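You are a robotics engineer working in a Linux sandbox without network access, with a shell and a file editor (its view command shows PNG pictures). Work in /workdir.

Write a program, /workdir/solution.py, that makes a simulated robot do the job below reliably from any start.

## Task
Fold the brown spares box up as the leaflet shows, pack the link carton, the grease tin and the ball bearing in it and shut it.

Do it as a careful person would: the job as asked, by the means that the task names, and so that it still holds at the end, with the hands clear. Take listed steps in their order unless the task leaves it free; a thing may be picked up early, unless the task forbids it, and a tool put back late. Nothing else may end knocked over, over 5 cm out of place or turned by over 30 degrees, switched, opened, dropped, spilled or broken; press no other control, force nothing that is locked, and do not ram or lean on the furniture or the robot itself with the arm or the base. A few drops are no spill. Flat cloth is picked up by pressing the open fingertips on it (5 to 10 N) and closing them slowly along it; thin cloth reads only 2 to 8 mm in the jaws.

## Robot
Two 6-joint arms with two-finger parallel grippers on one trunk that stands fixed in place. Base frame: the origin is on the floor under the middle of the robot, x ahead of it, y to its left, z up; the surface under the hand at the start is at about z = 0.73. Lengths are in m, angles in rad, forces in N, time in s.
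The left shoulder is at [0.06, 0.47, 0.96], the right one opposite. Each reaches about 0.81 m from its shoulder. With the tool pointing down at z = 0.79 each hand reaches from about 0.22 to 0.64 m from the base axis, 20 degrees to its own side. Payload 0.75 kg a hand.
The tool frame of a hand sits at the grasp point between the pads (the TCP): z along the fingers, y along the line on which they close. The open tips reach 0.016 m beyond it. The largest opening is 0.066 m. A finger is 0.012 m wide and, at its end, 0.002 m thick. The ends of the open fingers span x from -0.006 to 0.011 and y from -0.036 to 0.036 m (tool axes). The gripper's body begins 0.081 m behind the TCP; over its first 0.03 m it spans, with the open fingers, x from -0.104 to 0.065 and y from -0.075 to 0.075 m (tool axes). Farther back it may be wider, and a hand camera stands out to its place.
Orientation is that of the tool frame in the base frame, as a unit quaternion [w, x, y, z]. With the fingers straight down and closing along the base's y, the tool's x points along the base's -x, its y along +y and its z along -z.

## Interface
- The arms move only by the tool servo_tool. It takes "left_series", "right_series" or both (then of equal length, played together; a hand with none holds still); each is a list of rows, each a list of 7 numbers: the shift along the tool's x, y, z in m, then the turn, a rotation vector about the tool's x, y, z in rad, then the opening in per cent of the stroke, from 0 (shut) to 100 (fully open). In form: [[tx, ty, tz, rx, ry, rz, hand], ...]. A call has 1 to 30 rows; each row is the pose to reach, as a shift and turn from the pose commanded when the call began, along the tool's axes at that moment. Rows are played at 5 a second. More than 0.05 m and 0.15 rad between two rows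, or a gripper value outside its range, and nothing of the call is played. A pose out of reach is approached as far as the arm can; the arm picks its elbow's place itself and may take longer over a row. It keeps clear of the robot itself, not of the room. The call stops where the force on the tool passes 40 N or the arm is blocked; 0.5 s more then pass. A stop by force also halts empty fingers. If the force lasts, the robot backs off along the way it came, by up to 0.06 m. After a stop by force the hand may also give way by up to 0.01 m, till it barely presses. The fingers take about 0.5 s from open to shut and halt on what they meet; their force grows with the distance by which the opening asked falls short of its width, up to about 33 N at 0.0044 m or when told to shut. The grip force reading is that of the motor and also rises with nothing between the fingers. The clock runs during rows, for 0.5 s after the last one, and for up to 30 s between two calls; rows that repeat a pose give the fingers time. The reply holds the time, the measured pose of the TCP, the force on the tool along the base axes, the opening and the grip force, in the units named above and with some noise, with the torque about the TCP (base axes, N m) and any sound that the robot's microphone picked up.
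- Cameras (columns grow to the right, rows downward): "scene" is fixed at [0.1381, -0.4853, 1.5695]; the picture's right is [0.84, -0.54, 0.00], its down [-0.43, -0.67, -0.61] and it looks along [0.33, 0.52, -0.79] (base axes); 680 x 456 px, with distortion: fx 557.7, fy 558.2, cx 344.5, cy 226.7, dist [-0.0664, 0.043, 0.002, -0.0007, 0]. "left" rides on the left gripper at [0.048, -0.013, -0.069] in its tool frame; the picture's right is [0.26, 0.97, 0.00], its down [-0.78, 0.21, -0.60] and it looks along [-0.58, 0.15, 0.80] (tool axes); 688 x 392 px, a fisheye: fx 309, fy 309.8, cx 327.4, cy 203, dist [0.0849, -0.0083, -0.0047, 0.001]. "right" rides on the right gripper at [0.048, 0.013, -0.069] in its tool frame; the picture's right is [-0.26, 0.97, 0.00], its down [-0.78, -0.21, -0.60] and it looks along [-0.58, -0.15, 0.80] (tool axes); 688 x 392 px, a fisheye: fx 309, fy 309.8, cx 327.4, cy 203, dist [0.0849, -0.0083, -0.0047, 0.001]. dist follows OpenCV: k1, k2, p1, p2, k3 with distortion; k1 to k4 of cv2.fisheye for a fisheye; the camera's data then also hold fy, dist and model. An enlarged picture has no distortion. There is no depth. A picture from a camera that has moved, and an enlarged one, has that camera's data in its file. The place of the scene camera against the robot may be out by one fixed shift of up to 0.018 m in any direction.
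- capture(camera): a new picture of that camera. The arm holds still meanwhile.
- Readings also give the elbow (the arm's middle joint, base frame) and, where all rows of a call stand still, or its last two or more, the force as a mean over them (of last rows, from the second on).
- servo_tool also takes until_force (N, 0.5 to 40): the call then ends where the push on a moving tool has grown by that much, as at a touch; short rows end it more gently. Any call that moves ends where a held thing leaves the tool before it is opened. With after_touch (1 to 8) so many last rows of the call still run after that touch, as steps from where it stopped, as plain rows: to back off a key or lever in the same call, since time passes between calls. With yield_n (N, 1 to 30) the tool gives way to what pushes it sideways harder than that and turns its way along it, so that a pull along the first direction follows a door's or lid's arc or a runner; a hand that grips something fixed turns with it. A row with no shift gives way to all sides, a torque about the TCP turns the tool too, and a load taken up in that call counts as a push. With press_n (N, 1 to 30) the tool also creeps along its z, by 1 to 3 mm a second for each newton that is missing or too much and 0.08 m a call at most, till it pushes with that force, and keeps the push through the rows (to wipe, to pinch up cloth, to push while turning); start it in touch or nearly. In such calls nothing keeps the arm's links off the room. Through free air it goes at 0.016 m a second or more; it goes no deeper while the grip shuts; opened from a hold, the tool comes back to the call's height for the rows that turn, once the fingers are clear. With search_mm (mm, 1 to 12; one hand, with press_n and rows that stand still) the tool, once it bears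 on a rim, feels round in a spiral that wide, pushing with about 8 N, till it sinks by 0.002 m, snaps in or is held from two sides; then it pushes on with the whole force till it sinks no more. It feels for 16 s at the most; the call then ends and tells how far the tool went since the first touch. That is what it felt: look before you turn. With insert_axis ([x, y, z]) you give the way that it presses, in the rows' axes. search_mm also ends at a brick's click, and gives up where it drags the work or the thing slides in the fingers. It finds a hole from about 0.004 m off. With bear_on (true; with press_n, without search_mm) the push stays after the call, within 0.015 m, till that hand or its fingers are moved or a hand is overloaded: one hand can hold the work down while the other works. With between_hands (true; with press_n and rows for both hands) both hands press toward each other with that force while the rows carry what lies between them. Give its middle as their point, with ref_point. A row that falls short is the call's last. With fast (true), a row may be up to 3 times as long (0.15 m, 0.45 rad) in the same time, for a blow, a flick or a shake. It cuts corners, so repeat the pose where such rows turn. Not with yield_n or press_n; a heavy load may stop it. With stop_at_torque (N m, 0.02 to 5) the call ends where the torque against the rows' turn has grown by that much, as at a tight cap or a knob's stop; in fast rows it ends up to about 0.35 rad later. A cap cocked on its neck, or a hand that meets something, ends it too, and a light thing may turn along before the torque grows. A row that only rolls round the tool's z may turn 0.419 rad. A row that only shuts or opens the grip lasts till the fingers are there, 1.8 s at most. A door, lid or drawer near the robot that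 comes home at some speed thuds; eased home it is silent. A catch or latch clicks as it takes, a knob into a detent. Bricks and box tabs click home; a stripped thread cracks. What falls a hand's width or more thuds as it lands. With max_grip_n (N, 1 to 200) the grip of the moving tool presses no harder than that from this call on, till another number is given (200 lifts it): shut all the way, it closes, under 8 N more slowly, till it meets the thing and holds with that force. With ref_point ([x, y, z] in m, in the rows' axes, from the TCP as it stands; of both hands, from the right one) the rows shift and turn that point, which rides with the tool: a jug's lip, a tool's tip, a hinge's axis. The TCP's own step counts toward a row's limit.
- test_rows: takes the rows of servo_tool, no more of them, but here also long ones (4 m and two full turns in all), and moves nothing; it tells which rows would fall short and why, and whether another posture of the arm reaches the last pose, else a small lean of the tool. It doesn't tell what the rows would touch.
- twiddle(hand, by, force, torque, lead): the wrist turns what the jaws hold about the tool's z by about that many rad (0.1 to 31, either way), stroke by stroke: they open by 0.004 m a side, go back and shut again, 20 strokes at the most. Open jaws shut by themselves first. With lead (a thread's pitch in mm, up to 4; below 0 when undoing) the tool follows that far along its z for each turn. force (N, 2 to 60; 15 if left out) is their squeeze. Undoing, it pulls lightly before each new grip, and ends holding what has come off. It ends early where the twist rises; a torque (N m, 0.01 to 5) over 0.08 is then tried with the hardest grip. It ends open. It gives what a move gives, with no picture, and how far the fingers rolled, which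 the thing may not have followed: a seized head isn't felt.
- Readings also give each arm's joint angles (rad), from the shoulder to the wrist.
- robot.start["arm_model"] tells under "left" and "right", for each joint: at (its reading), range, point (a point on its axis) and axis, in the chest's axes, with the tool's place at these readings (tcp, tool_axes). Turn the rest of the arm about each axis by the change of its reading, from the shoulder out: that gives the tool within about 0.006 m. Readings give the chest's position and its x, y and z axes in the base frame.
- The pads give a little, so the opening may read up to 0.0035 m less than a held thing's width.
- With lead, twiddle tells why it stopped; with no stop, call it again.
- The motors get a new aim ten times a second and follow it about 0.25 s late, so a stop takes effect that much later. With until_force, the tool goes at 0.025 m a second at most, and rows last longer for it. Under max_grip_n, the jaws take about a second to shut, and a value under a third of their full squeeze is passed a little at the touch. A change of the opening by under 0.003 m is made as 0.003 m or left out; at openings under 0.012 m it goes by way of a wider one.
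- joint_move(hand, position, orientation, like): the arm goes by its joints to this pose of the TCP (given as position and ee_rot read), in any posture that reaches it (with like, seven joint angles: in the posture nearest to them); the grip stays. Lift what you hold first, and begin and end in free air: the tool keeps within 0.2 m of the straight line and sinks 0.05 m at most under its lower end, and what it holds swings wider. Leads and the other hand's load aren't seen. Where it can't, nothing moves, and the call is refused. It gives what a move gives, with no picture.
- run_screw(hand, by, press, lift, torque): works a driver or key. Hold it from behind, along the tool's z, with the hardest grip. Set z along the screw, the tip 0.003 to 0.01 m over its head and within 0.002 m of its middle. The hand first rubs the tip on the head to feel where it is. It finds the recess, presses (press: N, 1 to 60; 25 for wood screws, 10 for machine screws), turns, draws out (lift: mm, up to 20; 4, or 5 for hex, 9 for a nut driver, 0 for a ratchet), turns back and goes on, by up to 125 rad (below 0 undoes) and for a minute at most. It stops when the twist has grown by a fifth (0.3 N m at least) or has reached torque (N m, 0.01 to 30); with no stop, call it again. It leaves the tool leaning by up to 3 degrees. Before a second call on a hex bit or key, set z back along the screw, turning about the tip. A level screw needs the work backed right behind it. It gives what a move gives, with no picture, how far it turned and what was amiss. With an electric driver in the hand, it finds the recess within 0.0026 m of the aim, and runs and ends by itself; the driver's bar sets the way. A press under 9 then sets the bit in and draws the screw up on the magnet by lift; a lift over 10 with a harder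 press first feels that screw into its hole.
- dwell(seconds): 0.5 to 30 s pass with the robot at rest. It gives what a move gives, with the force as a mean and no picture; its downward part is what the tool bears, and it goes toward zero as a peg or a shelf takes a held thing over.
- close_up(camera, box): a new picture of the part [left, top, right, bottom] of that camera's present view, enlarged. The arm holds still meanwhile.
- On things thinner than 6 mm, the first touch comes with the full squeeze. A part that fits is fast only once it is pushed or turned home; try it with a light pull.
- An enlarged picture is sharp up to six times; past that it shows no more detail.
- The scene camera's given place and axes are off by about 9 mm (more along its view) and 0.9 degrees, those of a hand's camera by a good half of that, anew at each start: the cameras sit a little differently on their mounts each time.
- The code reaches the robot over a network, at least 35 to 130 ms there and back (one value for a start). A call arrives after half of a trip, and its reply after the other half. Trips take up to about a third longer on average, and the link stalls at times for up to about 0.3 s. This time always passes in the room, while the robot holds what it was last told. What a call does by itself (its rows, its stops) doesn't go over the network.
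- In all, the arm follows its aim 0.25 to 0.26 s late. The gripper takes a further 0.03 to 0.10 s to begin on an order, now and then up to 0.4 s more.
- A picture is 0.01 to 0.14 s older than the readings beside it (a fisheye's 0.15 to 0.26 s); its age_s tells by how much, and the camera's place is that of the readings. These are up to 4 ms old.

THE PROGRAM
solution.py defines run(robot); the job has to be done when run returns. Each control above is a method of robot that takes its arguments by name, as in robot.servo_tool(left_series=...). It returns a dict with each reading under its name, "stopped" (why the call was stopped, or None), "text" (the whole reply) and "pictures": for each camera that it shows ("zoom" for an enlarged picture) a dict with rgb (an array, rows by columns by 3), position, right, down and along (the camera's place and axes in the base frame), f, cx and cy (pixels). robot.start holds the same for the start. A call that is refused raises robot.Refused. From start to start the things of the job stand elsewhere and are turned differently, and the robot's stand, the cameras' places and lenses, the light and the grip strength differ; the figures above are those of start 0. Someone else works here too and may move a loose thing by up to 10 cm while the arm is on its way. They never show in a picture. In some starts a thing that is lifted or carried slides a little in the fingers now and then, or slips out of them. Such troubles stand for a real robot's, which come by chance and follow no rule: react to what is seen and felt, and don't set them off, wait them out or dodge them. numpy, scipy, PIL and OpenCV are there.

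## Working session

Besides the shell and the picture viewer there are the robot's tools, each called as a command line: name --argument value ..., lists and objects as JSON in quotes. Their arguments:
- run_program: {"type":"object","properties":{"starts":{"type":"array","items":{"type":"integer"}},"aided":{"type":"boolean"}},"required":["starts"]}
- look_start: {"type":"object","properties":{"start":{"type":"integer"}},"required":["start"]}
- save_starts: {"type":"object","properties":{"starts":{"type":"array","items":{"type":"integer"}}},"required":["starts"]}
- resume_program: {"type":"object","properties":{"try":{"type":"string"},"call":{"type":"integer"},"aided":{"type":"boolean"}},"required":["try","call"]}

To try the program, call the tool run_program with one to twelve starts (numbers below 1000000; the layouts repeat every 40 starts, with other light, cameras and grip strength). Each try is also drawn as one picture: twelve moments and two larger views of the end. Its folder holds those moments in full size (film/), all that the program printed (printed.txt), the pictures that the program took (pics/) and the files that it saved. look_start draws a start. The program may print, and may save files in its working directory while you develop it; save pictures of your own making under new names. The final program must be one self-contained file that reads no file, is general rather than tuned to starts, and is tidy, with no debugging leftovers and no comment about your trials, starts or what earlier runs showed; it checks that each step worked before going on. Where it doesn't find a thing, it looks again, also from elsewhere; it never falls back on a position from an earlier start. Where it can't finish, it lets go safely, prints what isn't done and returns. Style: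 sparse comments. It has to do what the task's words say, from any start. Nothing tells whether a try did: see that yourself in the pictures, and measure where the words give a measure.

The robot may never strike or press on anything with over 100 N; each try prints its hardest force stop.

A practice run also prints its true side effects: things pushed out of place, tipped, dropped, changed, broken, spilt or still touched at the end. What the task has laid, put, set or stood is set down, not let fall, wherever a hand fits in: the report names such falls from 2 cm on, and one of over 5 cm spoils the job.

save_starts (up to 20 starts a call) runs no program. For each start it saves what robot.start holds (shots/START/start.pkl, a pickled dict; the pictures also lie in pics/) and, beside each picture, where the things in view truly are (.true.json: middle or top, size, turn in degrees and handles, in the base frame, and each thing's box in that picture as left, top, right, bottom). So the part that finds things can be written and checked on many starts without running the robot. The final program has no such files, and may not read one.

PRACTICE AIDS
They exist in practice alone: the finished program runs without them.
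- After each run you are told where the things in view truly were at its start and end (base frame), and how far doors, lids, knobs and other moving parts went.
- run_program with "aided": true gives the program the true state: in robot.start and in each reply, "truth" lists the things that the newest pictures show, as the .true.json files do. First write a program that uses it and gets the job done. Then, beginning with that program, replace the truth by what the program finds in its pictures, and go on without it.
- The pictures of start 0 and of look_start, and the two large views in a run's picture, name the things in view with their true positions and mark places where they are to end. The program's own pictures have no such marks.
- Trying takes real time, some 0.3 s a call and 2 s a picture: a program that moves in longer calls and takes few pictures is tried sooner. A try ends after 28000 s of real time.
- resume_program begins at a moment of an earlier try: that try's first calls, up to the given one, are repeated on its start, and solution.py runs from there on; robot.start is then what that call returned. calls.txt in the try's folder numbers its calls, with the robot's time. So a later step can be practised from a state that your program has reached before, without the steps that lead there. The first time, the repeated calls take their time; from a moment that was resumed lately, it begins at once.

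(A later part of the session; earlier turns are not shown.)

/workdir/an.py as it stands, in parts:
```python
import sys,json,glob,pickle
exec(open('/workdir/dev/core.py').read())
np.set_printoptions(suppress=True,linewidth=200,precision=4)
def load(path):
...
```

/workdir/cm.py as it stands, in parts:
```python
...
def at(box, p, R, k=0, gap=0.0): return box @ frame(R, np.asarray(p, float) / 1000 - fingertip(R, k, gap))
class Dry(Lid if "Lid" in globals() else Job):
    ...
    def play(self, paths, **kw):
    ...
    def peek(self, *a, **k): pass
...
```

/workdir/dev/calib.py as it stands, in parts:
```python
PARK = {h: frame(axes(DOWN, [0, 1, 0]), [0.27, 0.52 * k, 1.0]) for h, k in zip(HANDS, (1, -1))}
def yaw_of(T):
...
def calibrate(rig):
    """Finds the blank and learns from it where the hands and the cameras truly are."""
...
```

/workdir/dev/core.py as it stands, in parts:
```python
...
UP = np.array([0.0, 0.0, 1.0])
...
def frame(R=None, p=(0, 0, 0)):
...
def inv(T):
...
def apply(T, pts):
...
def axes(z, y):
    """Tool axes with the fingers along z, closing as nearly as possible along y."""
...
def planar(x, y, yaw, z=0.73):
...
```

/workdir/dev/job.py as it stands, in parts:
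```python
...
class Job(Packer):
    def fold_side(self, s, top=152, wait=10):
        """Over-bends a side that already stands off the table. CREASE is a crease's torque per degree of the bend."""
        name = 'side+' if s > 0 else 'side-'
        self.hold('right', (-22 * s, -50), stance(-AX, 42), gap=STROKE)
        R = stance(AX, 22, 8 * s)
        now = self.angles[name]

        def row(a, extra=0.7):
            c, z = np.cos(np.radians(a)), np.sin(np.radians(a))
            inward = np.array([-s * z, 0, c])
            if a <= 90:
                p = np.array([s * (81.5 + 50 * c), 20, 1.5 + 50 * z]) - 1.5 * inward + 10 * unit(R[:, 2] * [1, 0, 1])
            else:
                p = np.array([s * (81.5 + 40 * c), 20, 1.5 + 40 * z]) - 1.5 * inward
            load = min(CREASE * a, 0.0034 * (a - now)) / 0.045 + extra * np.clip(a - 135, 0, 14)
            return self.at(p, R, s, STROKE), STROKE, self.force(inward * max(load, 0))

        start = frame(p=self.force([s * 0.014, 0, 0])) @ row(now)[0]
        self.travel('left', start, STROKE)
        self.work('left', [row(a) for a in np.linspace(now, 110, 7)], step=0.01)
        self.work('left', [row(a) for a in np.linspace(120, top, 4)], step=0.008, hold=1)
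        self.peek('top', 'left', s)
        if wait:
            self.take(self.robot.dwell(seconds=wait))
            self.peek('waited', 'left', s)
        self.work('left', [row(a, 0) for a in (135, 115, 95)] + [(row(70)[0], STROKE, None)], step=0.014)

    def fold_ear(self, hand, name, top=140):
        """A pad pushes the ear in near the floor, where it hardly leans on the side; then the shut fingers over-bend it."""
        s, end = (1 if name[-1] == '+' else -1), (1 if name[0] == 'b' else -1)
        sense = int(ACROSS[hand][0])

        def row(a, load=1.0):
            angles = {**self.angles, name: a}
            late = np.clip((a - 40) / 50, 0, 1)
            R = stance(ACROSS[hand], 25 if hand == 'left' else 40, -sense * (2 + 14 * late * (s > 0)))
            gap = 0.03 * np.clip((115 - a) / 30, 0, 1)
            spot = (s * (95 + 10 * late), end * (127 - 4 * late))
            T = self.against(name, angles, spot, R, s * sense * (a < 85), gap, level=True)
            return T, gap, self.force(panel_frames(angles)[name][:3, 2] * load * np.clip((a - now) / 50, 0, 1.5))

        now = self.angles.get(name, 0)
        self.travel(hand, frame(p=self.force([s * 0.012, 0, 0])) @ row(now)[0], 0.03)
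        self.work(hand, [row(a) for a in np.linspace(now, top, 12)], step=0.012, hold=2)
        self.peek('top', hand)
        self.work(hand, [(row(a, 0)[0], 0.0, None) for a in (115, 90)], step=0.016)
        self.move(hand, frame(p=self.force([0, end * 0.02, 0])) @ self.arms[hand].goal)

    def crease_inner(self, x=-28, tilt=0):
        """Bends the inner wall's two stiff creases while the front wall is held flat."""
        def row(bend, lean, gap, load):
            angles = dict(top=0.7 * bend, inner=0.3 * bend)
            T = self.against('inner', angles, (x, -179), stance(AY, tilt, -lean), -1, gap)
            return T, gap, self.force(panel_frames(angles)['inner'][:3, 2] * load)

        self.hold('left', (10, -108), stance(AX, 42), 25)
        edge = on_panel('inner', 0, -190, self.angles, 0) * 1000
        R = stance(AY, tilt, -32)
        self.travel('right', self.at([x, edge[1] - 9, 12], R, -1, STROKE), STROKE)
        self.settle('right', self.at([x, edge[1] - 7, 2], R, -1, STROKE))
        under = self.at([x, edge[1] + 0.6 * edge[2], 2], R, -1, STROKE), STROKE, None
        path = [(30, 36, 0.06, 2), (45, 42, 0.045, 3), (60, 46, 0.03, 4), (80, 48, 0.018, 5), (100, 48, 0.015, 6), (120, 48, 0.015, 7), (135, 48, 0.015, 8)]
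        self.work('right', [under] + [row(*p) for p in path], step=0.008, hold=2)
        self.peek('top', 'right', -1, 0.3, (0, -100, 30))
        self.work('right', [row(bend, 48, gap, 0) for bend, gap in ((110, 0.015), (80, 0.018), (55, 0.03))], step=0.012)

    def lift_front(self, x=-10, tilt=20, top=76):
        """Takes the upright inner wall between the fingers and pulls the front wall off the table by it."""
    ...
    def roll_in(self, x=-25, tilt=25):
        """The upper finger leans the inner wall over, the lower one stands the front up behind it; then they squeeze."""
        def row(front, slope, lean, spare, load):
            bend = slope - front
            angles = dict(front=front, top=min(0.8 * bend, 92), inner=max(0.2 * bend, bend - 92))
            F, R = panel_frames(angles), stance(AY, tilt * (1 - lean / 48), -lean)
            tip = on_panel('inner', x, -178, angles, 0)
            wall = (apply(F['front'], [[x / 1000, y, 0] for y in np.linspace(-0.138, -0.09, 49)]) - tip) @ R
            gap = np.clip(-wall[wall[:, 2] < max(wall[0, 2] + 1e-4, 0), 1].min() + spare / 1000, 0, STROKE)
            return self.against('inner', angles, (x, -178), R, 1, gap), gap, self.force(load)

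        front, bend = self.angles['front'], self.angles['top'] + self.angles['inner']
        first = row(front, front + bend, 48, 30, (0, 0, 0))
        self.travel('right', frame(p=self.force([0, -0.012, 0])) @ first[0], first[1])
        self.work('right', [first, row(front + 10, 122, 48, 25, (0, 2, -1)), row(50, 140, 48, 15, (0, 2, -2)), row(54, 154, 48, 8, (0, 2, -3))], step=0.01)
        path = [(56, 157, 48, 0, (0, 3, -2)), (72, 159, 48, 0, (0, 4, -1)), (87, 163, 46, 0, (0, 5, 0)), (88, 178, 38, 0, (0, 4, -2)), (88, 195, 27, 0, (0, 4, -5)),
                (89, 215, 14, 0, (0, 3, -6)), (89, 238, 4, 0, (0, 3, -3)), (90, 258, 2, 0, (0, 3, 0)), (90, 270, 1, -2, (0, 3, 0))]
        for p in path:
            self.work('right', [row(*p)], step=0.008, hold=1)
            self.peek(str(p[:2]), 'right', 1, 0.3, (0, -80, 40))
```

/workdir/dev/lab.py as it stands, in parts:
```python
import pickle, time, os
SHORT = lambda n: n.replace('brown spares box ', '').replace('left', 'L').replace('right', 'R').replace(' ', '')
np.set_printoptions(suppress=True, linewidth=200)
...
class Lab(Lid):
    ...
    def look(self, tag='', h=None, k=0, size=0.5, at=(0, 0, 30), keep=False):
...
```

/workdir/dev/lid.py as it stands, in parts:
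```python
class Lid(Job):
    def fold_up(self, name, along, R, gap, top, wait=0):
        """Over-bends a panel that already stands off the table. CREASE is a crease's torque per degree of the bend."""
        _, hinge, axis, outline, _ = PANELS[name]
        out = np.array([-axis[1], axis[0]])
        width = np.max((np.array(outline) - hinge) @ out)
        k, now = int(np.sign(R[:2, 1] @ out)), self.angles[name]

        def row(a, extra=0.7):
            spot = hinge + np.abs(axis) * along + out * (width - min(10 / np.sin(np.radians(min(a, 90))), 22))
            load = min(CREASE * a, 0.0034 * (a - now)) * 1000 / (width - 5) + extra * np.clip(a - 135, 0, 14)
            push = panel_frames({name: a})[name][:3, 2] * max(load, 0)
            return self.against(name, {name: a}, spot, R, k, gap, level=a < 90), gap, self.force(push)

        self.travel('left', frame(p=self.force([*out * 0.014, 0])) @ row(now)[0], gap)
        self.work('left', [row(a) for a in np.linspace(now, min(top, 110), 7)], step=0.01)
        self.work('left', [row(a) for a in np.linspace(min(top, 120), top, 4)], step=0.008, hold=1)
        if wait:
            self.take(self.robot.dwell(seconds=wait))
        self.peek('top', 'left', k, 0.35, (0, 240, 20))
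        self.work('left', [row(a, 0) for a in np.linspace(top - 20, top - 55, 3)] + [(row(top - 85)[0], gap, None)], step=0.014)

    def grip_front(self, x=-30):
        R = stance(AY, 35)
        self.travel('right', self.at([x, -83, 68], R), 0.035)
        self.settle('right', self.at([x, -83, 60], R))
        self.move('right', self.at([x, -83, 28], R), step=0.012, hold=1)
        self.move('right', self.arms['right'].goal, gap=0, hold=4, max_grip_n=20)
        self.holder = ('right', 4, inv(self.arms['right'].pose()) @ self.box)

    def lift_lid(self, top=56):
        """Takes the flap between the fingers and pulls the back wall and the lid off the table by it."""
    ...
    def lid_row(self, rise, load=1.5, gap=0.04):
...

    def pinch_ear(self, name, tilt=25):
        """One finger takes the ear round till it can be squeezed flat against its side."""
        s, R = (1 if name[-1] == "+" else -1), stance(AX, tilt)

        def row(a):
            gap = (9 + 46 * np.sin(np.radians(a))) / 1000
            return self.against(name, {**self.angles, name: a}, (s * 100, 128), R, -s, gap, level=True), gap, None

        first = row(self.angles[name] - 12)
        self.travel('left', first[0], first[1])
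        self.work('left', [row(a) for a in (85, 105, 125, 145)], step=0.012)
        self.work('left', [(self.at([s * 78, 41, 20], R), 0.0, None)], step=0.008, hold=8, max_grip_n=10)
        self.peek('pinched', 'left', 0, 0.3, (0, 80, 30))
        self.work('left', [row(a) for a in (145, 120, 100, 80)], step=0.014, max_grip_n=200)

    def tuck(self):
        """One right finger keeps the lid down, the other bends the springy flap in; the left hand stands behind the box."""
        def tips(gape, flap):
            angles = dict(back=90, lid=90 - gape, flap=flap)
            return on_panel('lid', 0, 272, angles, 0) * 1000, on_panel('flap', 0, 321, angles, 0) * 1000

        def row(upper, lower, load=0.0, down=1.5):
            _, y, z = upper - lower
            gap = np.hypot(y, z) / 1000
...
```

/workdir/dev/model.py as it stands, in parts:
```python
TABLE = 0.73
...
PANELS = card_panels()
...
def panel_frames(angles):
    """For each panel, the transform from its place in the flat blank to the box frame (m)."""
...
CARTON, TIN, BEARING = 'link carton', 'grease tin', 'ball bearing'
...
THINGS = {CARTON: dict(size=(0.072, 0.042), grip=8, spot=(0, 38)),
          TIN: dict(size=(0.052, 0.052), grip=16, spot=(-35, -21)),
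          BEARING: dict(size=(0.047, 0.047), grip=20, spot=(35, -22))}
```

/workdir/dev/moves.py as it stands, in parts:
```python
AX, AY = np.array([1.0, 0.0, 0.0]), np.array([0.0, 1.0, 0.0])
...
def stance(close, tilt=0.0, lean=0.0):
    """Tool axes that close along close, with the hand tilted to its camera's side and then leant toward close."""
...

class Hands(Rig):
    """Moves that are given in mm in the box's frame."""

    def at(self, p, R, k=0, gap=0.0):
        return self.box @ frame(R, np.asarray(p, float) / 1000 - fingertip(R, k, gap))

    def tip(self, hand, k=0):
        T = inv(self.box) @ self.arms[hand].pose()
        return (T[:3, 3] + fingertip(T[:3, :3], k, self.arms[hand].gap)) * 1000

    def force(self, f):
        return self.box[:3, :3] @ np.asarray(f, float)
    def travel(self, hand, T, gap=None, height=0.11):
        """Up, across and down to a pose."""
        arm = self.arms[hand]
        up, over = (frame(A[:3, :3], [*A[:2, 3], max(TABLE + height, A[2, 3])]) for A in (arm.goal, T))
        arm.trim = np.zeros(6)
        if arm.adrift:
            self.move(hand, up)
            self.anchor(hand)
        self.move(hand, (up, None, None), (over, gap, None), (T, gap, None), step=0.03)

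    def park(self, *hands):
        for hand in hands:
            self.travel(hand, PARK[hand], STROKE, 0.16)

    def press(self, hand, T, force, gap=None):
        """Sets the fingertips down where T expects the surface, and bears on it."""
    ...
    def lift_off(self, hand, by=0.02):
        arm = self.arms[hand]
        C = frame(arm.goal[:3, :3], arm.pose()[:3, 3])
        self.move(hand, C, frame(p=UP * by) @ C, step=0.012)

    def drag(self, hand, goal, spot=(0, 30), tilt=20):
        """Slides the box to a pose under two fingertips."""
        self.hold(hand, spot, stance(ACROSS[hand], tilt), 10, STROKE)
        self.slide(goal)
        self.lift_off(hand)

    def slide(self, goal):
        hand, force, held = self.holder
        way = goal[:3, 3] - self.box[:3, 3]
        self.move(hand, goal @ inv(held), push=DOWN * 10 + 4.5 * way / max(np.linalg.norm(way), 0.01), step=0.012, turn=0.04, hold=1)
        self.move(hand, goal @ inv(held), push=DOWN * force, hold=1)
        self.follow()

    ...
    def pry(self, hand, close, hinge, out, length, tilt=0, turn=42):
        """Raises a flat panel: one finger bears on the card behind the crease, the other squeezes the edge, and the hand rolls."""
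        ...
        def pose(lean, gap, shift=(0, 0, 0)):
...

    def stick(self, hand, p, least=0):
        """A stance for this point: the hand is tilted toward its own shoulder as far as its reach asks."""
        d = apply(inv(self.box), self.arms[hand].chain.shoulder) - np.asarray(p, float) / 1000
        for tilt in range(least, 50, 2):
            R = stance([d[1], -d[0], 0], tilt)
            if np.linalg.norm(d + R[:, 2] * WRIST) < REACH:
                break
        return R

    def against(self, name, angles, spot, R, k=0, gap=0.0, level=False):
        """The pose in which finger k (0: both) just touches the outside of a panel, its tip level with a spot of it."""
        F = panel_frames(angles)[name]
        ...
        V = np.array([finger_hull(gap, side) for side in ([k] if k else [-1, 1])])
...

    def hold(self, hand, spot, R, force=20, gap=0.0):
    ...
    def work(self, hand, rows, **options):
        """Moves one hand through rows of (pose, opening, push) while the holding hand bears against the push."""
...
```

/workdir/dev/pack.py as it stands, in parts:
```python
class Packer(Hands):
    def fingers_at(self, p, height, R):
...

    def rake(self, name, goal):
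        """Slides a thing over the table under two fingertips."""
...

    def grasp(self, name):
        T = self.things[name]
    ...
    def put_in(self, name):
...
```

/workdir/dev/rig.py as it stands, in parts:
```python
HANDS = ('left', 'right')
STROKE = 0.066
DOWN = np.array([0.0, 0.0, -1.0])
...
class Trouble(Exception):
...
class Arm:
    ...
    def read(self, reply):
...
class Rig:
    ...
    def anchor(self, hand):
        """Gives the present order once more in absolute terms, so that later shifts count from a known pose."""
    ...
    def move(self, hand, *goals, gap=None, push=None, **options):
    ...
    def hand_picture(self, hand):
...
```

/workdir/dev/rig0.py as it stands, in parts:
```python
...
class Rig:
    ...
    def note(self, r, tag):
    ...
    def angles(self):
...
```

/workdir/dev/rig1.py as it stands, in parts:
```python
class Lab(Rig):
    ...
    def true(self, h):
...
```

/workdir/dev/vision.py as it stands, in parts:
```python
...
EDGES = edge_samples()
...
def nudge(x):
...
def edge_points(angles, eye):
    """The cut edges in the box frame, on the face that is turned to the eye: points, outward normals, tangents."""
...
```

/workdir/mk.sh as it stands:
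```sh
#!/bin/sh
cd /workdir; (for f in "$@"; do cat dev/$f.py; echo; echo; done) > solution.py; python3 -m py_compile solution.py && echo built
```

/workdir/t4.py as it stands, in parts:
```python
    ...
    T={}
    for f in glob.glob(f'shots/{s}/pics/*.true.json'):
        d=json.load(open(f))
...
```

View /workdir/pics/m.png

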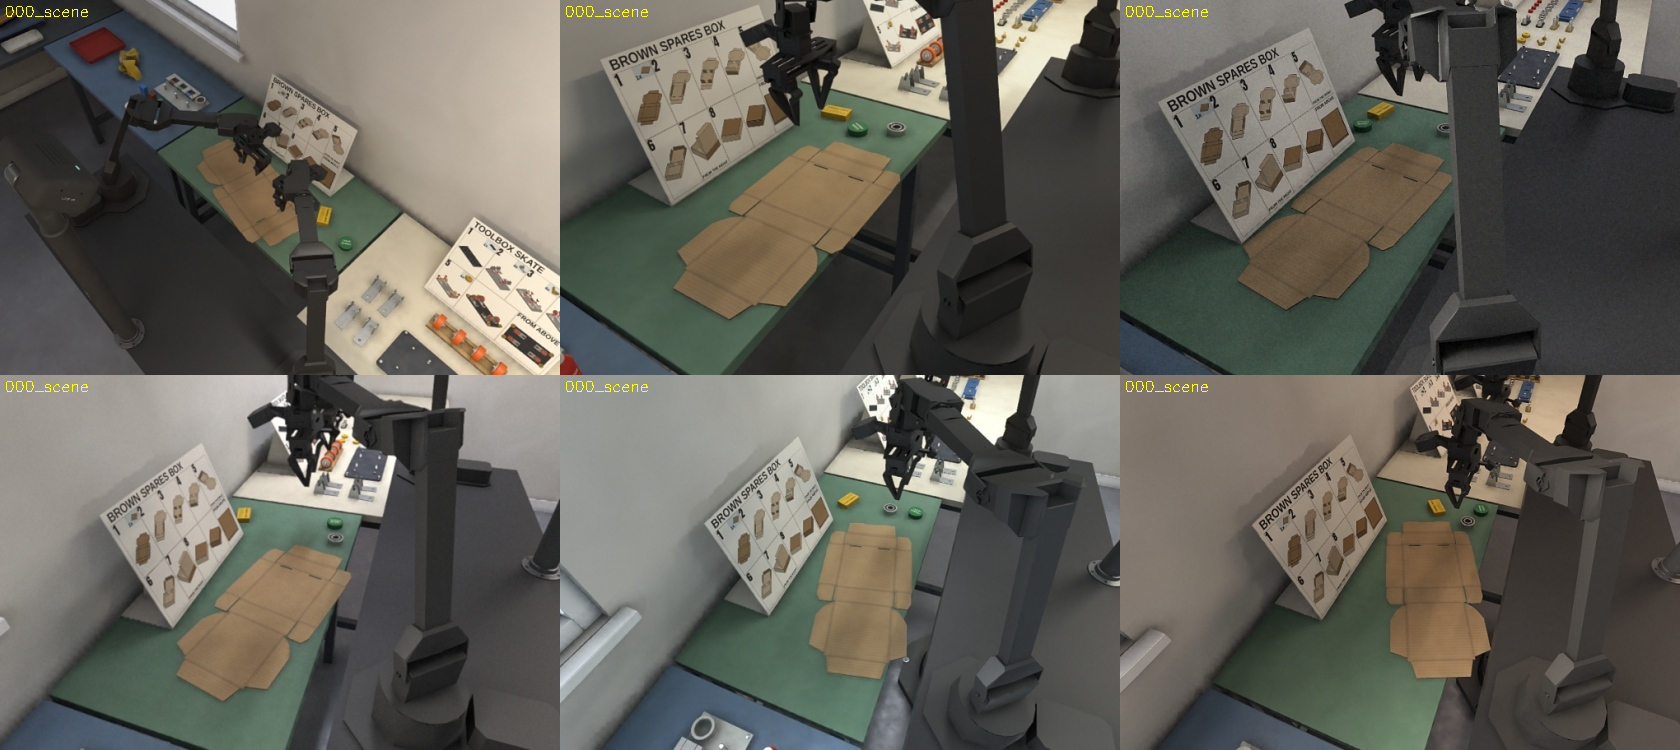

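```bash
cd /workdir && mkdir -p dev/old && mv dev/e[0-9]*.py dev/rig[012].py dev/old/ && cp dev/job.py dev/lid.py dev/moves.py dev/lab.py dev/pack.py dev/old/ && python3 - <<'E'
import re
p='dev/moves.py'; s=open(p).read()
s=s.replace('''class Hands(Rig):
    """Moves that are given in mm in the box's frame."""
''','''class Hands(Rig):
    """Moves that are given in mm in the box's frame."""
    holder = None
''')
s=s.replace('''        self.move(hand, (up, None, None), (over, gap, None), (T, gap, None), step=0.03)

    def park(self, *hands):
        for hand in hands:
            self.travel(hand, PARK[hand], STROKE, 0.16)
''','''        self.move(hand, (up, None, None), (over, gap, None), (T, gap, None), step=0.03, turn=0.12)

    def park(self, *hands):
        for hand in hands:
            if not np.allclose(self.arms[hand].goal, PARK[hand]):
                self.travel(hand, PARK[hand], STROKE, 0.16)
''')
s=s.replace('''        self.move(hand, C, frame(p=UP * by) @ C, step=0.012)
''','''        self.move(hand, C, frame(p=UP * by) @ C, step=0.012)

    def let_go(self):
        """The holding hand leaves the box along its fingers."""
        if self.holder:
            hand, self.holder = self.holder[0], None
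            self.lift_off(hand, 0.008)
            self.move(hand, self.arms[hand].goal @ frame(p=[0, 0, -0.03]), step=0.015)
''')
s=s.replace('''        self.slide(goal)
        self.lift_off(hand)
''','''        self.slide(goal)
        self.let_go()
''')
a=s.index('    def stick('); b=s.index('    def against(')
s=s[:a]+s[b:]
s=s.replace('''    def slide(self, goal):
        hand, force, held = self.holder
        way = goal[:3, 3] - self.box[:3, 3]
''','''    def slide(self, goal):
        hand, force, held = self.holder
        way = goal[:3, 3] - self.box[:3, 3]
''')
open(p,'w').write(s)

p='dev/job.py'; s=open(p).read()
a=s.index('    def fold_side('); b=s.index('    def fold_ear(')
l=open('dev/lid.py').read()
fu=l[l.index('    def fold_up('):l.index('    def grip_front(')]
pe=l[l.index('    def pinch_ear('):l.index('    def tuck(')]
l=l.replace(fu,'').replace(pe,'')
fu=fu.replace("self.peek('top', 'left', k, 0.35, (0, 240, 20))","self.peek('top', 'left', k, 0.35, (0, 0 if name[0] == 's' else 240, 20))")
s=s[:a]+fu+'''    def nudge(self, name):
        """Pushes a side that has sagged outward back upright."""
        s = 1 if name[-1] == '+' else -1

        def row(a, load):
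            return self.against(name, {name: a}, (s * 120, 20), stance(AX, 22 if s > 0 else 12, 2 * s), s, 0.04), 0.04, self.force([-s * load, 0, 0])

        clear = row(self.angles[name] - 16, 0)
        self.travel('left', clear[0], 0.04)
        self.work('left', [row(91, 2)], step=0.008, hold=3)
        self.work('left', [clear], step=0.008)

'''+s[b:]
s=s.replace('    def crease_inner(',pe+'    def crease_inner(')
s=s[:s.index('        for p in path:\n            self.work(\'right\', [row(*p)]')]+'''        for p in path:
            self.work('right', [row(*p)], step=0.008, hold=1)
            if p[1] in (163, 215, 270):
                self.peek(str(p[:2]), 'right', 1, 0.3, (0, -80, 40))
        low = self.tip('right', -1)
        for lean in (1, 5, 10, 15, 8, 0):
            T = self.at([low[0], -88, low[2]], stance(AY, tilt, -lean), -1, self.arms['right'].gap)
            self.work('right', [(T, 0.0, None)], hold=2, turn=0.04)
        self.peek('sheared', 'right', 1, 0.3, (0, -80, 40))
        self.work('right', [(T, 0.025, None)], hold=2)
        self.move('right', T @ frame(p=[0, 0, -0.06]))

    def click_in(self):
        """Presses the rolled wall down over each tab."""
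        for x in (-45, 45):
            self.press('right', self.at([x, -82.5, 53], stance(AY, 25)), 15, 0.0)
            self.lift_off('right')
'''
open(p,'w').write(s)
l=l.replace('''    def tuck(self):''','''    def swing_lid(self):
        """Gets under the raised lid and carries it over, till it leans on the fingers above the box."""
        first = self.lid_row(max(self.angles['back'] + self.angles['lid'], 16), 0)
        self.travel('left', frame(p=self.force([0, 0.05, 0])) @ first[0], 0.04)
        self.work('left', [first] + [self.lid_row(r) for r in (28, 38, 50, 60, 75, 90, 105, 122)], step=0.015, hold=1)
        self.peek('122', 'left', 0, 0.45, (0, 60, 60))
        self.release_front()
        self.move('left', self.lid_row(138), self.lid_row(152), step=0.01, hold=1)

    def release_front(self):
        self.holder = None
        self.move('right', self.arms['right'].goal, gap=0.03, hold=1, max_grip_n=200)
        clear = self.arms['right'].goal @ frame(p=[0, 0, -0.045])
        self.move('right', clear, frame(p=[0, -0.1, 0]) @ clear)

    def tuck(self):''')
open('dev/lid.py','w').write(l)
E
cat > dev/main.py <<'E'
FOLDING, ROLLING, PACKING, SHUTTING = (planar(x, y, 0) for x, y in ((0.39, 0.155), (0.385, 0.11), (0.38, -0.075), (0.385, -0.118)))
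SIGNS = {'-': -1, '+': 1}


class Task(Lid):
    def survey(self, focus=0):
        """Takes the hands off the box and looks at it."""
        holding = self.holder[0] if self.holder else None
        self.park(*[h for h in HANDS if h != holding])
        self.let_go()
        self.look(focus)

    def insist(self, what, done, act, focus=0, tries=3):
        """Repeats a step till the pictures show that it has worked."""
        for attempt in range(tries):
            if done():
                return
            self.note(f'{what} #{attempt}')
            try:
                act(attempt)
            except Trouble as trouble:
                self.note(f'TROUBLE {trouble}')
                self.back_off()
            self.survey(focus)
        if not done():
            raise Trouble(f'could not {what}')

    def back_off(self):
        holding = self.holder[0] if self.holder else None
        for hand in sorted(HANDS, key=lambda h: h == holding):
            arm = self.arms[hand]
            if arm.pose()[2, 3] < TABLE + 0.15:
                T = arm.pose()
                self.move(hand, T, gap=min(arm.gap + 0.012, STROKE), hold=2, max_grip_n=200)
                self.move(hand, T @ frame(p=[0, 0, -0.04]), step=0.012)
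        self.holder = None

    def place(self, goal, spot=(0, 30), focus=0, within=0.007):
        def there():
            off = inv(goal) @ self.box
            return np.abs(off[:2, 3]).max() < within and abs(yaw_of(off)) < 3

        self.insist('slide the box to its place', there, lambda _: self.drag('left', goal, spot), focus, 4)

    def prise(self, name, goal, spot, focus, *how):
        def act(_):
            self.place(goal, spot, focus, 0.009)
            self.pry('left', *how)

        self.insist(f'raise the {name}', lambda: self.angles[name] + self.angles['top'] * (name == 'inner') > 12 + 6 * (name != 'inner'), act, focus, 4)

    def raise_panels(self):
        self.place(FOLDING)
        self.prise('inner', FOLDING, (0, 30), 0, AY, (0, -136.6), -AY, 53.4, 12, 44)
        for end, s in SIGNS.items():
            self.prise('side' + end, FOLDING, (0, 30), 0, AX, (81.5 * s, 0), s * AX, 50.1)

    def fold_sides(self):
        for end, s in SIGNS.items():
            def act(attempt):
                self.hold('right', (-22 * s, -50), stance(-AX, 42), gap=STROKE)
                self.fold_up('side' + end, 20, stance(AX, 22 if s > 0 else 14, 8 * s), STROKE, 154 + 6 * attempt, 6)

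            self.place(FOLDING, within=0.012)
            self.insist('fold a side up', lambda: self.angles['side' + end] > 84, act)

    def fold_ears(self):
        def back(_):
            self.hold('right', (0, -56), stance(-AX, 43), 18)
            for name in ('bear-', 'bear+'):
                if self.angles[name] < 55:
                    self.fold_ear('left', name)

        def pinch(_):
            self.hold('right', (0, -56), stance(-AX, 43), 18)
            for name in ('bear-', 'bear+'):
                if self.angles[name] < 87:
                    self.pinch_ear(name)

        def front(_):
            self.hold('left', (0, 28), stance(AX, 38), 18)
            for name in ('fear-', 'fear+'):
                if self.angles[name] < 55:
                    self.fold_ear('right', name)

        def upright(_):
            self.hold('right', (0, -40), stance(-AX, 38), 18)
            for name in ('side-', 'side+'):
                if self.angles[name] < 86:
                    self.nudge(name)

        def least(kind):
            return min(self.angles[kind + end] for end in SIGNS)

        self.place(FOLDING, within=0.012)
        self.insist('fold the back ears in', lambda: least('bear') > 55, back)
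        self.insist('fold the front ears in', lambda: least('fear') > 55, front)
        self.insist('set the sides upright', lambda: least('side') > 86, upright)
        self.insist('crease the back ears', lambda: least('bear') > 87, pinch)
        self.insist('set the sides upright', lambda: least('side') > 86, upright)

    def fold_front(self):
        def lift(_):
            self.hold('left', (8, 20), stance(AX, 42), 25)
            self.lift_front()

        def roll(_):
            self.hold('left', (8, 20), stance(AX, 42), 25)
            self.roll_in()
            self.click_in()

        self.insist('crease the inner wall', lambda: self.angles['top'] + self.angles['inner'] > 55, lambda _: self.crease_inner())
        self.place(ROLLING, (0, 170))
        self.insist('raise the front wall', lambda: self.angles['front'] > 12, lift)
        self.insist('roll the inner wall in', lambda: min(self.angles[n] for n in ('front', 'top', 'inner')) > 82, roll, tries=1)

    def pack(self):
        self.stow()
        self.place(PACKING, (0, 175), 60)
        for name in THINGS:
            self.find_things()
            if not self.grasp(name):
                raise Trouble(f'could not grasp the {name}')
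            self.put_in(name)
        self.survey(120)

    def raise_lid_panels(self):
        self.place(SHUTTING, (0, 175), 120)
        for end, s in SIGNS.items():
            self.prise('wing' + end, SHUTTING, (0, 175), 160, AX, (77 * s, 235), s * AX, 41.6, 0)
        self.prise('flap', SHUTTING, (0, 175), 160, AY, (0, 300), AY, 40, 0)

    def fold_lid_panels(self):
        for end, s in (('+', 1), ('-', -1)):
            def act(attempt):
                self.hold('right', (-25 * s, 173), stance(AX, -22), 20, 0.03)
                self.fold_up('wing' + end, 254, stance(AX, 20 if s > 0 else 10, 7 * s), STROKE, 166 + 3 * attempt, 5)

            self.insist('fold a wing up', lambda: self.angles['wing' + end] > 95, act, 160)

        def flap(attempt):
            self.hold('right', (0, 170), stance(AX, -23), 20, 0.045)
            self.fold_up('flap', 0, stance(AY, 0, 20), 0.04, 120 + 8 * attempt)

        self.insist('fold the flap up', lambda: self.angles['flap'] > 52, flap, 160)

    def shut(self):
        def act(_):
            self.grip_front()
            self.lift_lid()
            self.look(160, ['left'])
            self.swing_lid()
            self.look(0, ['right'])
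            self.tuck()
            self.lift_off('right')
            self.move('left', frame(p=self.force([0, 0.03, 0])) @ self.arms['left'].goal)

        self.insist('shut the lid', lambda: self.angles['back'] + self.angles['lid'] > 174, act, tries=1)

    def begin(self):
        self.box = calibrate(self)
        self.angles = dict.fromkeys(PANELS, 0.0)

    STEPS = ('begin', 'stow', 'raise_panels', 'fold_sides', 'fold_ears', 'fold_front', 'pack', 'raise_lid_panels', 'fold_lid_panels', 'shut')
E
python3 - <<'E'
p='/workdir/dev/pack.py'; s=open(p).read()
s='''def radius(name):
    return np.hypot(*THINGS[name]['size']) / 2 if name == CARTON else THINGS[name]['size'][0] / 2


def off_segment(p, a, b):
    t = np.clip((p - a) @ (b - a) / max((b - a) @ (b - a), 1e-9), 0, 1)
    return np.linalg.norm(p - a - np.multiply.outer(t, b - a), axis=-1)


def out_of_zone(name, p, others):
    """How far a thing is from lying clear of the box's way, in reach, and with room for the fingers."""
    crowd = sum(max(radius(name) + radius(n) + 0.025 - np.linalg.norm(p - q), 0) for n, q in others.items())
    return max(p[1] + radius(name) + 0.212, 0) + max(p[0] - 0.53, 0) + max(0.285 - p[0], 0) + crowd


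def plan_rake(places, card):
    """The next thing to slide and its goal, on a straight way that touches neither the card nor another thing."""
    best = None
    for name, p in places.items():
        others = {n: q for n, q in places.items() if n != name}
        now = out_of_zone(name, p, others)
        if now < 0.004:
            continue
        for x in np.arange(0.3, 0.621, 0.01):
            for y in (-0.225 - radius(name), -0.262):
                goal = np.array([x, y])
                gain = now - out_of_zone(name, goal, others) - 0.5 * sum(max(0.1 - np.linalg.norm(goal - q), 0) for q in others.values())
                score = gain - 0.25 * np.linalg.norm(goal - p) + 0.05 * (out_of_zone(name, goal, others) == 0)
                if gain <= 0 or (best and score < best[0]):
                    continue
                blocks = [(q[None], radius(n)) for n, q in others.items()] + [(card, 0)]
                if all(off_segment(q, p, goal).min() >= min(radius(name) + r + 0.01, np.linalg.norm(q - p, axis=1).min() - 0.002) for q, r in blocks):
                    best = (score, name, goal)
    return best and best[1:]


'''+s.replace('''    def grasp(self''','''    def stow(self):
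        """Slides the three things out of the box's way and into easy reach."""
        for _ in range(9):
            self.find_things()
            card = np.array([apply(self.box @ F, np.column_stack([EDGES[1][EDGES[0] == n] / 1000, np.zeros(np.sum(EDGES[0] == n))]))
                             for n, F in [('inner', panel_frames(self.angles)['inner'])]][0])[:, :2]
            card = np.vstack([card, apply(self.box, edge_points(self.angles, UP)[0])[:, :2]])
            plan = plan_rake({n: T[:2, 3] for n, T in self.things.items()}, card)
            if not plan:
                return
            self.note(f'rake {plan[0]} {self.things[plan[0]][:2, 3].round(2)} {plan[1].round(2)}')
            self.rake(*plan)

    def grasp(self''')
s=s.replace('''            card = np.array([apply(self.box @ F, np.column_stack([EDGES[1][EDGES[0] == n] / 1000, np.zeros(np.sum(EDGES[0] == n))]))
                             for n, F in [('inner', panel_frames(self.angles)['inner'])]][0])[:, :2]
            card = np.vstack([card, apply(self.box, edge_points(self.angles, UP)[0])[:, :2]])
''','''            card = apply(self.box, edge_points(self.angles, UP)[0])[:, :2]
''')
open(p,'w').write(s)
E
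cat > dev/eyes.py <<'E'
def watch_pose(arm, target, offset):
    """The pose that shows the hand camera a point from this offset, in the part of the picture above the fingers."""
    offset = np.asarray(offset, float)
    aim = arm.mount[:3, :3] @ [0, -0.27, 0.96]
    R = axes(-offset, np.cross(DOWN, offset)) @ axes(aim, AY).T
    return frame(R, target + offset - R @ arm.mount[:3, 3])


class Eyes(Hands):
    def watch(self, focus, hands):
        """Pictures of the box from both ends."""
        target = apply(self.box, [0, focus / 1000, 0.02])
        poses = {h: watch_pose(self.arms[h], target, [-0.085, 0.22 if h == 'left' else -0.22, 0.25]) for h in hands}
        rows = {}
        for h in hands:
            arm = self.arms[h]
            up = frame(arm.goal[:3, :3], [*arm.goal[:2, 3], max(TABLE + 0.13, arm.goal[2, 3])])
            arm.trim = np.zeros(6)
            if arm.adrift:
                self.move(h, up)
                self.anchor(h)
            rows[h] = [(up, None, None), (poses[h], STROKE, None)]
        self.play(rows, step=0.035, turn=0.12, hold=1)
        cams = {h: self.hand_picture(h) for h in hands}
        if len(hands) == 2:
            self.play({h: [(PARK[h], STROKE, None)] for h in hands}, step=0.04, turn=0.12)
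        return cams
E
sed -i 's/^class Packer(Hands)/class Packer(Eyes)/' dev/pack.py
cat > t5.py <<'E'
from cm import *
import json,glob
for s in range(40):
    T={}
    for f in glob.glob(f'shots/{s}/pics/*.true.json'):
        for t in json.load(open(f))['things']: T[t['name']]=t
    b=T['brown spares box']; B=planar(*b['centre'][:2],b['yaw'])
    P={n:np.array(T[n]['centre'][:2]) for n in THINGS}
    card=apply(B,edge_points({},UP)[0])[:,:2]; out=[]
    for i in range(9):
        p=plan_rake(P,card)
        if not p: break
        out.append(f'{p[0][0]}{P[p[0]].round(2)}>{p[1].round(2)}'); P[p[0]]=p[1]
    print(s,max(out_of_zone(n,P[n],{m:q for m,q in P.items() if m!=n}) for n in P).round(3) if 1 else '',*out)
E
./mk.sh core model vision kin rig calib moves eyes pack job lid main && sed -i 's/\.round(3) if 1 else .., *\*out/,*out/; s/print(s,max(out_of_zone(n,P\[n\],{m:q for m,q in P.items() if m!=n}) for n in P)/print(s,round(max(out_of_zone(n,P[n],{m:q for m,q in P.items() if m!=n}) for n in P),3)/' t5.py && python3 t5.py
```

```text
built
0 0.08 b[ 0.61 -0.28]>[ 0.52 -0.26] l[ 0.6  -0.18]>[ 0.61 -0.26]
1 0.082 b[ 0.39 -0.12]>[ 0.39 -0.25] g[ 0.52 -0.21]>[ 0.52 -0.25] l[ 0.55 -0.08]>[ 0.61 -0.26]
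2 0 l[ 0.61 -0.13]>[ 0.52 -0.26] b[ 0.44 -0.13]>[ 0.42 -0.25] g[ 0.52 -0.08]>[ 0.32 -0.25]
3 0.033 g[ 0.49 -0.27]>[ 0.47 -0.26] l[ 0.57 -0.26]>[ 0.56 -0.27]
4 0.051 g[ 0.6  -0.18]>[ 0.49 -0.25] l[ 0.6  -0.28]>[ 0.58 -0.27]
5 0.066 l[ 0.62 -0.17]>[ 0.52 -0.27] b[ 0.4  -0.19]>[ 0.4  -0.25]
6 0.083 g[ 0.62 -0.15]>[ 0.52 -0.26] b[ 0.46 -0.2 ]>[ 0.42 -0.25] l[ 0.49 -0.1 ]>[ 0.62 -0.26] l[ 0.62 -0.26]>[ 0.61 -0.26]
7 0.041 b[ 0.36 -0.12]>[ 0.36 -0.25] g[ 0.48 -0.2 ]>[ 0.48 -0.25] l[ 0.49 -0.11]>[ 0.58 -0.26] l[ 0.58 -0.26]>[ 0.57 -0.27]
8 0 b[ 0.54 -0.12]>[ 0.52 -0.25] g[ 0.4  -0.14]>[ 0.41 -0.25] l[ 0.31 -0.22]>[ 0.31 -0.26]
9 0.001 l[ 0.56 -0.16]>[ 0.52 -0.26] g[ 0.37 -0.09]>[ 0.42 -0.25]
10 0.081 g[ 0.57 -0.15]>[ 0.52 -0.25] l[ 0.64 -0.24]>[ 0.61 -0.27]
11 0 l[ 0.63 -0.18]>[ 0.52 -0.26] g[ 0.32 -0.22]>[ 0.33 -0.25] b[ 0.3  -0.12]>[ 0.42 -0.25]
12 0.02 b[ 0.46 -0.2 ]>[ 0.46 -0.25] g[ 0.32 -0.22]>[ 0.32 -0.25] l[ 0.56 -0.22]>[ 0.55 -0.26]
13 0 l[ 0.62 -0.17]>[ 0.52 -0.26] g[ 0.5  -0.09]>[ 0.42 -0.25] b[ 0.36 -0.12]>[ 0.32 -0.25]
14 0.0 l[ 0.35 -0.17]>[ 0.35 -0.26] b[ 0.43 -0.2 ]>[ 0.45 -0.25] g[ 0.54 -0.22]>[ 0.53 -0.25]
15 0.03 g[ 0.65 -0.15]>[ 0.58 -0.26] b[ 0.56 -0.17]>[ 0.48 -0.25] l[ 0.39 -0.19]>[ 0.38 -0.26] g[ 0.58 -0.26]>[ 0.56 -0.26]
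16 0.08 b[ 0.55 -0.2 ]>[ 0.52 -0.25] g[ 0.32 -0.19]>[ 0.32 -0.25] l[ 0.6  -0.12]>[ 0.61 -0.26]
17 0.201 b[ 0.47 -0.11]>[ 0.47 -0.25] g[ 0.35 -0.17]>[ 0.35 -0.25]
18 0.001 g[ 0.57 -0.14]>[ 0.52 -0.25] b[ 0.34 -0.09]>[ 0.35 -0.25] l[ 0.45 -0.14]>[ 0.43 -0.27] b[ 0.35 -0.25]>[ 0.33 -0.25]
19 0.084 l[ 0.62 -0.24]>[ 0.52 -0.26]
20 0.01 l[ 0.45 -0.13]>[ 0.45 -0.26] g[ 0.34 -0.18]>[ 0.34 -0.25] b[ 0.31 -0.09]>[ 0.58 -0.25] b[ 0.58 -0.25]>[ 0.54 -0.25]
21 0 b[ 0.38 -0.17]>[ 0.4  -0.25] l[ 0.5  -0.21]>[ 0.5  -0.26]
22 0.0 b[ 0.32 -0.23]>[ 0.32 -0.25] l[ 0.49 -0.24]>[ 0.53 -0.26] g[ 0.46 -0.32]>[ 0.43 -0.26]
23 0.0 b[ 0.37 -0.1 ]>[ 0.37 -0.25] l[ 0.61 -0.18]>[ 0.53 -0.27] g[ 0.52 -0.16]>[ 0.43 -0.25] b[ 0.37 -0.25]>[ 0.33 -0.25]
24 0 l[ 0.56 -0.16]>[ 0.52 -0.26] b[ 0.41 -0.17]>[ 0.41 -0.25] g[ 0.32 -0.18]>[ 0.31 -0.25]
25 0 b[ 0.65 -0.13]>[ 0.52 -0.26] l[ 0.51 -0.16]>[ 0.42 -0.26] g[ 0.31 -0.2 ]>[ 0.31 -0.25]
26 0.062 b[ 0.4  -0.12]>[ 0.4  -0.25] l[ 0.49 -0.18]>[ 0.5  -0.26] g[ 0.52 -0.09]>[ 0.59 -0.25]
27 0.08 l[ 0.58 -0.22]>[ 0.52 -0.27] b[ 0.64 -0.12]>[ 0.61 -0.25] g[ 0.48 -0.18]>[ 0.42 -0.25]
28 0.0 l[ 0.64 -0.16]>[ 0.53 -0.26] g[ 0.44 -0.23]>[ 0.43 -0.25]
29 0.092 b[ 0.34 -0.22]>[ 0.34 -0.25]
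30 0 b[ 0.33 -0.11]>[ 0.4  -0.25] l[ 0.45 -0.15]>[ 0.5  -0.26] g[ 0.3  -0.19]>[ 0.3  -0.25]
31 0 l[ 0.63 -0.09]>[ 0.52 -0.26] g[ 0.44 -0.09]>[ 0.42 -0.25] b[ 0.36 -0.1 ]>[ 0.32 -0.25]
32 0.002 b[ 0.29 -0.17]>[ 0.3  -0.26] l[ 0.48 -0.2 ]>[ 0.47 -0.26] g[ 0.38 -0.21]>[ 0.38 -0.25]
33 0.01 l[ 0.62 -0.3 ]>[ 0.54 -0.26]
34 0 l[ 0.65 -0.19]>[ 0.52 -0.27] g[ 0.32 -0.11]>[ 0.32 -0.25] b[ 0.44 -0.23]>[ 0.42 -0.25]
35 0.021 l[ 0.56 -0.19]>[ 0.55 -0.26]
36 0.039
37 0 l[ 0.57 -0.2 ]>[ 0.52 -0.26] b[ 0.42 -0.2 ]>[ 0.43 -0.25]
38 0.078 l[ 0.62 -0.21]>[ 0.52 -0.27] b[ 0.39 -0.17]>[ 0.39 -0.25]
39 0.001 b[ 0.34 -0.1 ]>[ 0.34 -0.25] l[ 0.48 -0.1 ]>[ 0.54 -0.26] g[ 0.43 -0.2 ]>[ 0.44 -0.25] l[ 0.54 -0.26]>[ 0.53 -0.27]
```

```bash
cd /workdir && python3 - <<'E'
p='/workdir/dev/pack.py'; s=open(p).read()
a=s.index('def out_of_zone('); b=s.index('class Packer(')
s=s[:a]+'''def plan_rake(places, card):
    """The fewest straight slides, past the card and one another, that leave the things clear of the box's way and in easy reach."""
    names, r = list(places), [radius(n) for n in places]
    row = [(x, -0.258) for x in np.linspace(0.3, 0.52, 5)]
    spots = np.array([*places.values(), *row, *[(x, y) for x in (0.31, 0.42, 0.53) for y in (-0.17, -0.1)], (0.62, -0.258)])

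    def stowed(state):
        P = spots[list(state)]
        return all(P[i, 1] + r[i] < -0.205 and 0.28 < P[i, 0] < 0.54 and np.linalg.norm(P[i] - P[i - 1]) > r[i] + r[i - 1] + 0.024
                   for i in range(len(P)))

    def passes(a, b, points, room):
        return off_segment(points, spots[a], spots[b]).min() >= min(room + 0.012, np.linalg.norm(points - spots[a], axis=1).min() - 0.002)

    queue, seen = [(0.0, tuple(range(len(names))), ())], set()
    while queue:
        cost, state, moves = heapq.heappop(queue)
        if state in seen:
            continue
        seen.add(state)
        if stowed(state):
            return [(names[i], spots[b]) for i, b in moves]
        for i, a in enumerate(state):
            for b in range(len(names), len(spots)):
                after = state[:i] + (b,) + state[i + 1:]
                if after not in seen and passes(a, b, card, r[i]) and all(passes(a, b, spots[[c]], r[i] + r[j]) for j, c in enumerate(state) if j != i):
                    heapq.heappush(queue, (cost + 0.3 + np.linalg.norm(spots[a] - spots[b]), after, moves + ((i, b),)))
    return None


'''+s[b:]
s=s.replace('''            if not plan:
                return
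            self.note(f'rake {plan[0]} {self.things[plan[0]][:2, 3].round(2)} {plan[1].round(2)}')
            self.rake(*plan)
''','''            if not plan:
                return plan is not None
            self.note(f'rake {plan[0][0]} {self.things[plan[0][0]][:2, 3].round(2)} {plan[0][1].round(2)}')
            self.rake(*plan[0])
''')
open(p,'w').write(s)
p='/workdir/dev/core.py'; s=open(p).read()
s=s.replace('import re\n','import heapq\nimport re\n'); open(p,'w').write(s)
E
cat > t5.py <<'E'
from cm import *
import json,glob,time
for s in range(40):
    T={}
    for f in glob.glob(f'shots/{s}/pics/*.true.json'):
        for t in json.load(open(f))['things']: T[t['name']]=t
    b=T['brown spares box']; B=planar(*b['centre'][:2],b['yaw'])
    P={n:np.array(T[n]['centre'][:2]) for n in THINGS}
    card=apply(B,edge_points({},UP)[0])[:,:2]; t=time.time()
    p=plan_rake(P,card)
    print(s,f'{time.time()-t:.1f}s',p and ' '.join(f'{n[0]}{g[0]:.2f},{g[1]:.2f}' for n,g in p),end=' | ')
E
./mk.sh core model vision kin rig calib moves eyes pack job lid main && python3 t5.py
```

```text
built
0 0.1s g0.30,-0.26 l0.41,-0.26 b0.52,-0.26 | 1 0.9s g0.52,-0.26 l0.41,-0.26 b0.30,-0.26 | 2 1.5s b0.30,-0.26 l0.52,-0.26 g0.41,-0.26 | 3 0.0s g0.41,-0.26 l0.52,-0.26 | 4 0.1s b0.30,-0.26 g0.41,-0.26 l0.52,-0.26 | 5 0.6s b0.30,-0.26 g0.41,-0.26 l0.52,-0.26 | 6 1.0s b0.30,-0.26 l0.41,-0.26 g0.52,-0.26 | 7 0.8s g0.52,-0.26 l0.41,-0.26 b0.30,-0.26 | 8 0.4s g0.41,-0.26 b0.52,-0.26 l0.30,-0.26 | 9 0.8s b0.30,-0.26 l0.52,-0.26 g0.41,-0.26 | 10 0.6s l0.52,-0.26 g0.42,-0.17 g0.30,-0.26 | 11 0.6s g0.30,-0.26 b0.41,-0.26 l0.52,-0.26 | 12 0.0s l0.52,-0.26 g0.30,-0.26 b0.41,-0.26 | 13 1.3s l0.52,-0.26 b0.30,-0.26 g0.41,-0.26 | 14 0.2s b0.41,-0.26 l0.30,-0.26 g0.52,-0.26 | 15 0.1s l0.30,-0.26 b0.41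,-0.26 g0.52,-0.26 | 16 0.3s b0.41,-0.26 g0.30,-0.26 l0.52,-0.26 | 17 1.0s g0.41,-0.26 l0.30,-0.26 b0.52,-0.26 | 18 0.9s l0.41,-0.26 b0.30,-0.26 g0.52,-0.26 | 19 0.1s g0.41,-0.26 b0.30,-0.26 l0.52,-0.26 | 20 0.8s g0.41,-0.26 l0.52,-0.26 b0.30,-0.26 | 21 0.1s l0.52,-0.26 b0.41,-0.26 | 22 0.0s l0.52,-0.26 g0.41,-0.26 | 23 0.6s g0.41,-0.26 b0.30,-0.26 l0.52,-0.26 | 24 0.4s l0.52,-0.26 g0.30,-0.26 b0.41,-0.26 | 25 0.2s b0.52,-0.26 l0.41,-0.26 g0.30,-0.26 | 26 1.1s l0.41,-0.26 g0.52,-0.26 b0.30,-0.26 | 27 0.2s g0.30,-0.26 l0.41,-0.26 b0.52,-0.26 | 28 0.1s l0.52,-0.26 g0.41,-0.26 | 29 0.2s g0.52,-0.26 l0.41,-0.26 b0.30,-0.26 | 30 0.4s l0.52,-0.26 g0.30,-0.26 b0.41,-0.26 | 31 1.3s l0.52,-0.26 b0.30,-0.26 g0.41,-0.26 | 32 0.2s g0.41,-0.26 l0.52,-0.26 b0.30,-0.26 | 33 0.0s g0.41,-0.26 l0.52,-0.26 | 34 0.5s l0.52,-0.26 g0.30,-0.26 b0.41,-0.26 | 35 0.3s b0.30,-0.26 g0.41,-0.26 l0.52,-0.26 | 36 0.0s b0.30,-0.26 l0.41,-0.26 | 37 0.0s l0.52,-0.26 b0.41,-0.26 | 38 0.5s g0.41,-0.26 l0.52,-0.26 b0.30,-0.26 | 39 0.9s g0.41,-0.26 l0.52,-0.26 b0.30,-0.26 | 
```

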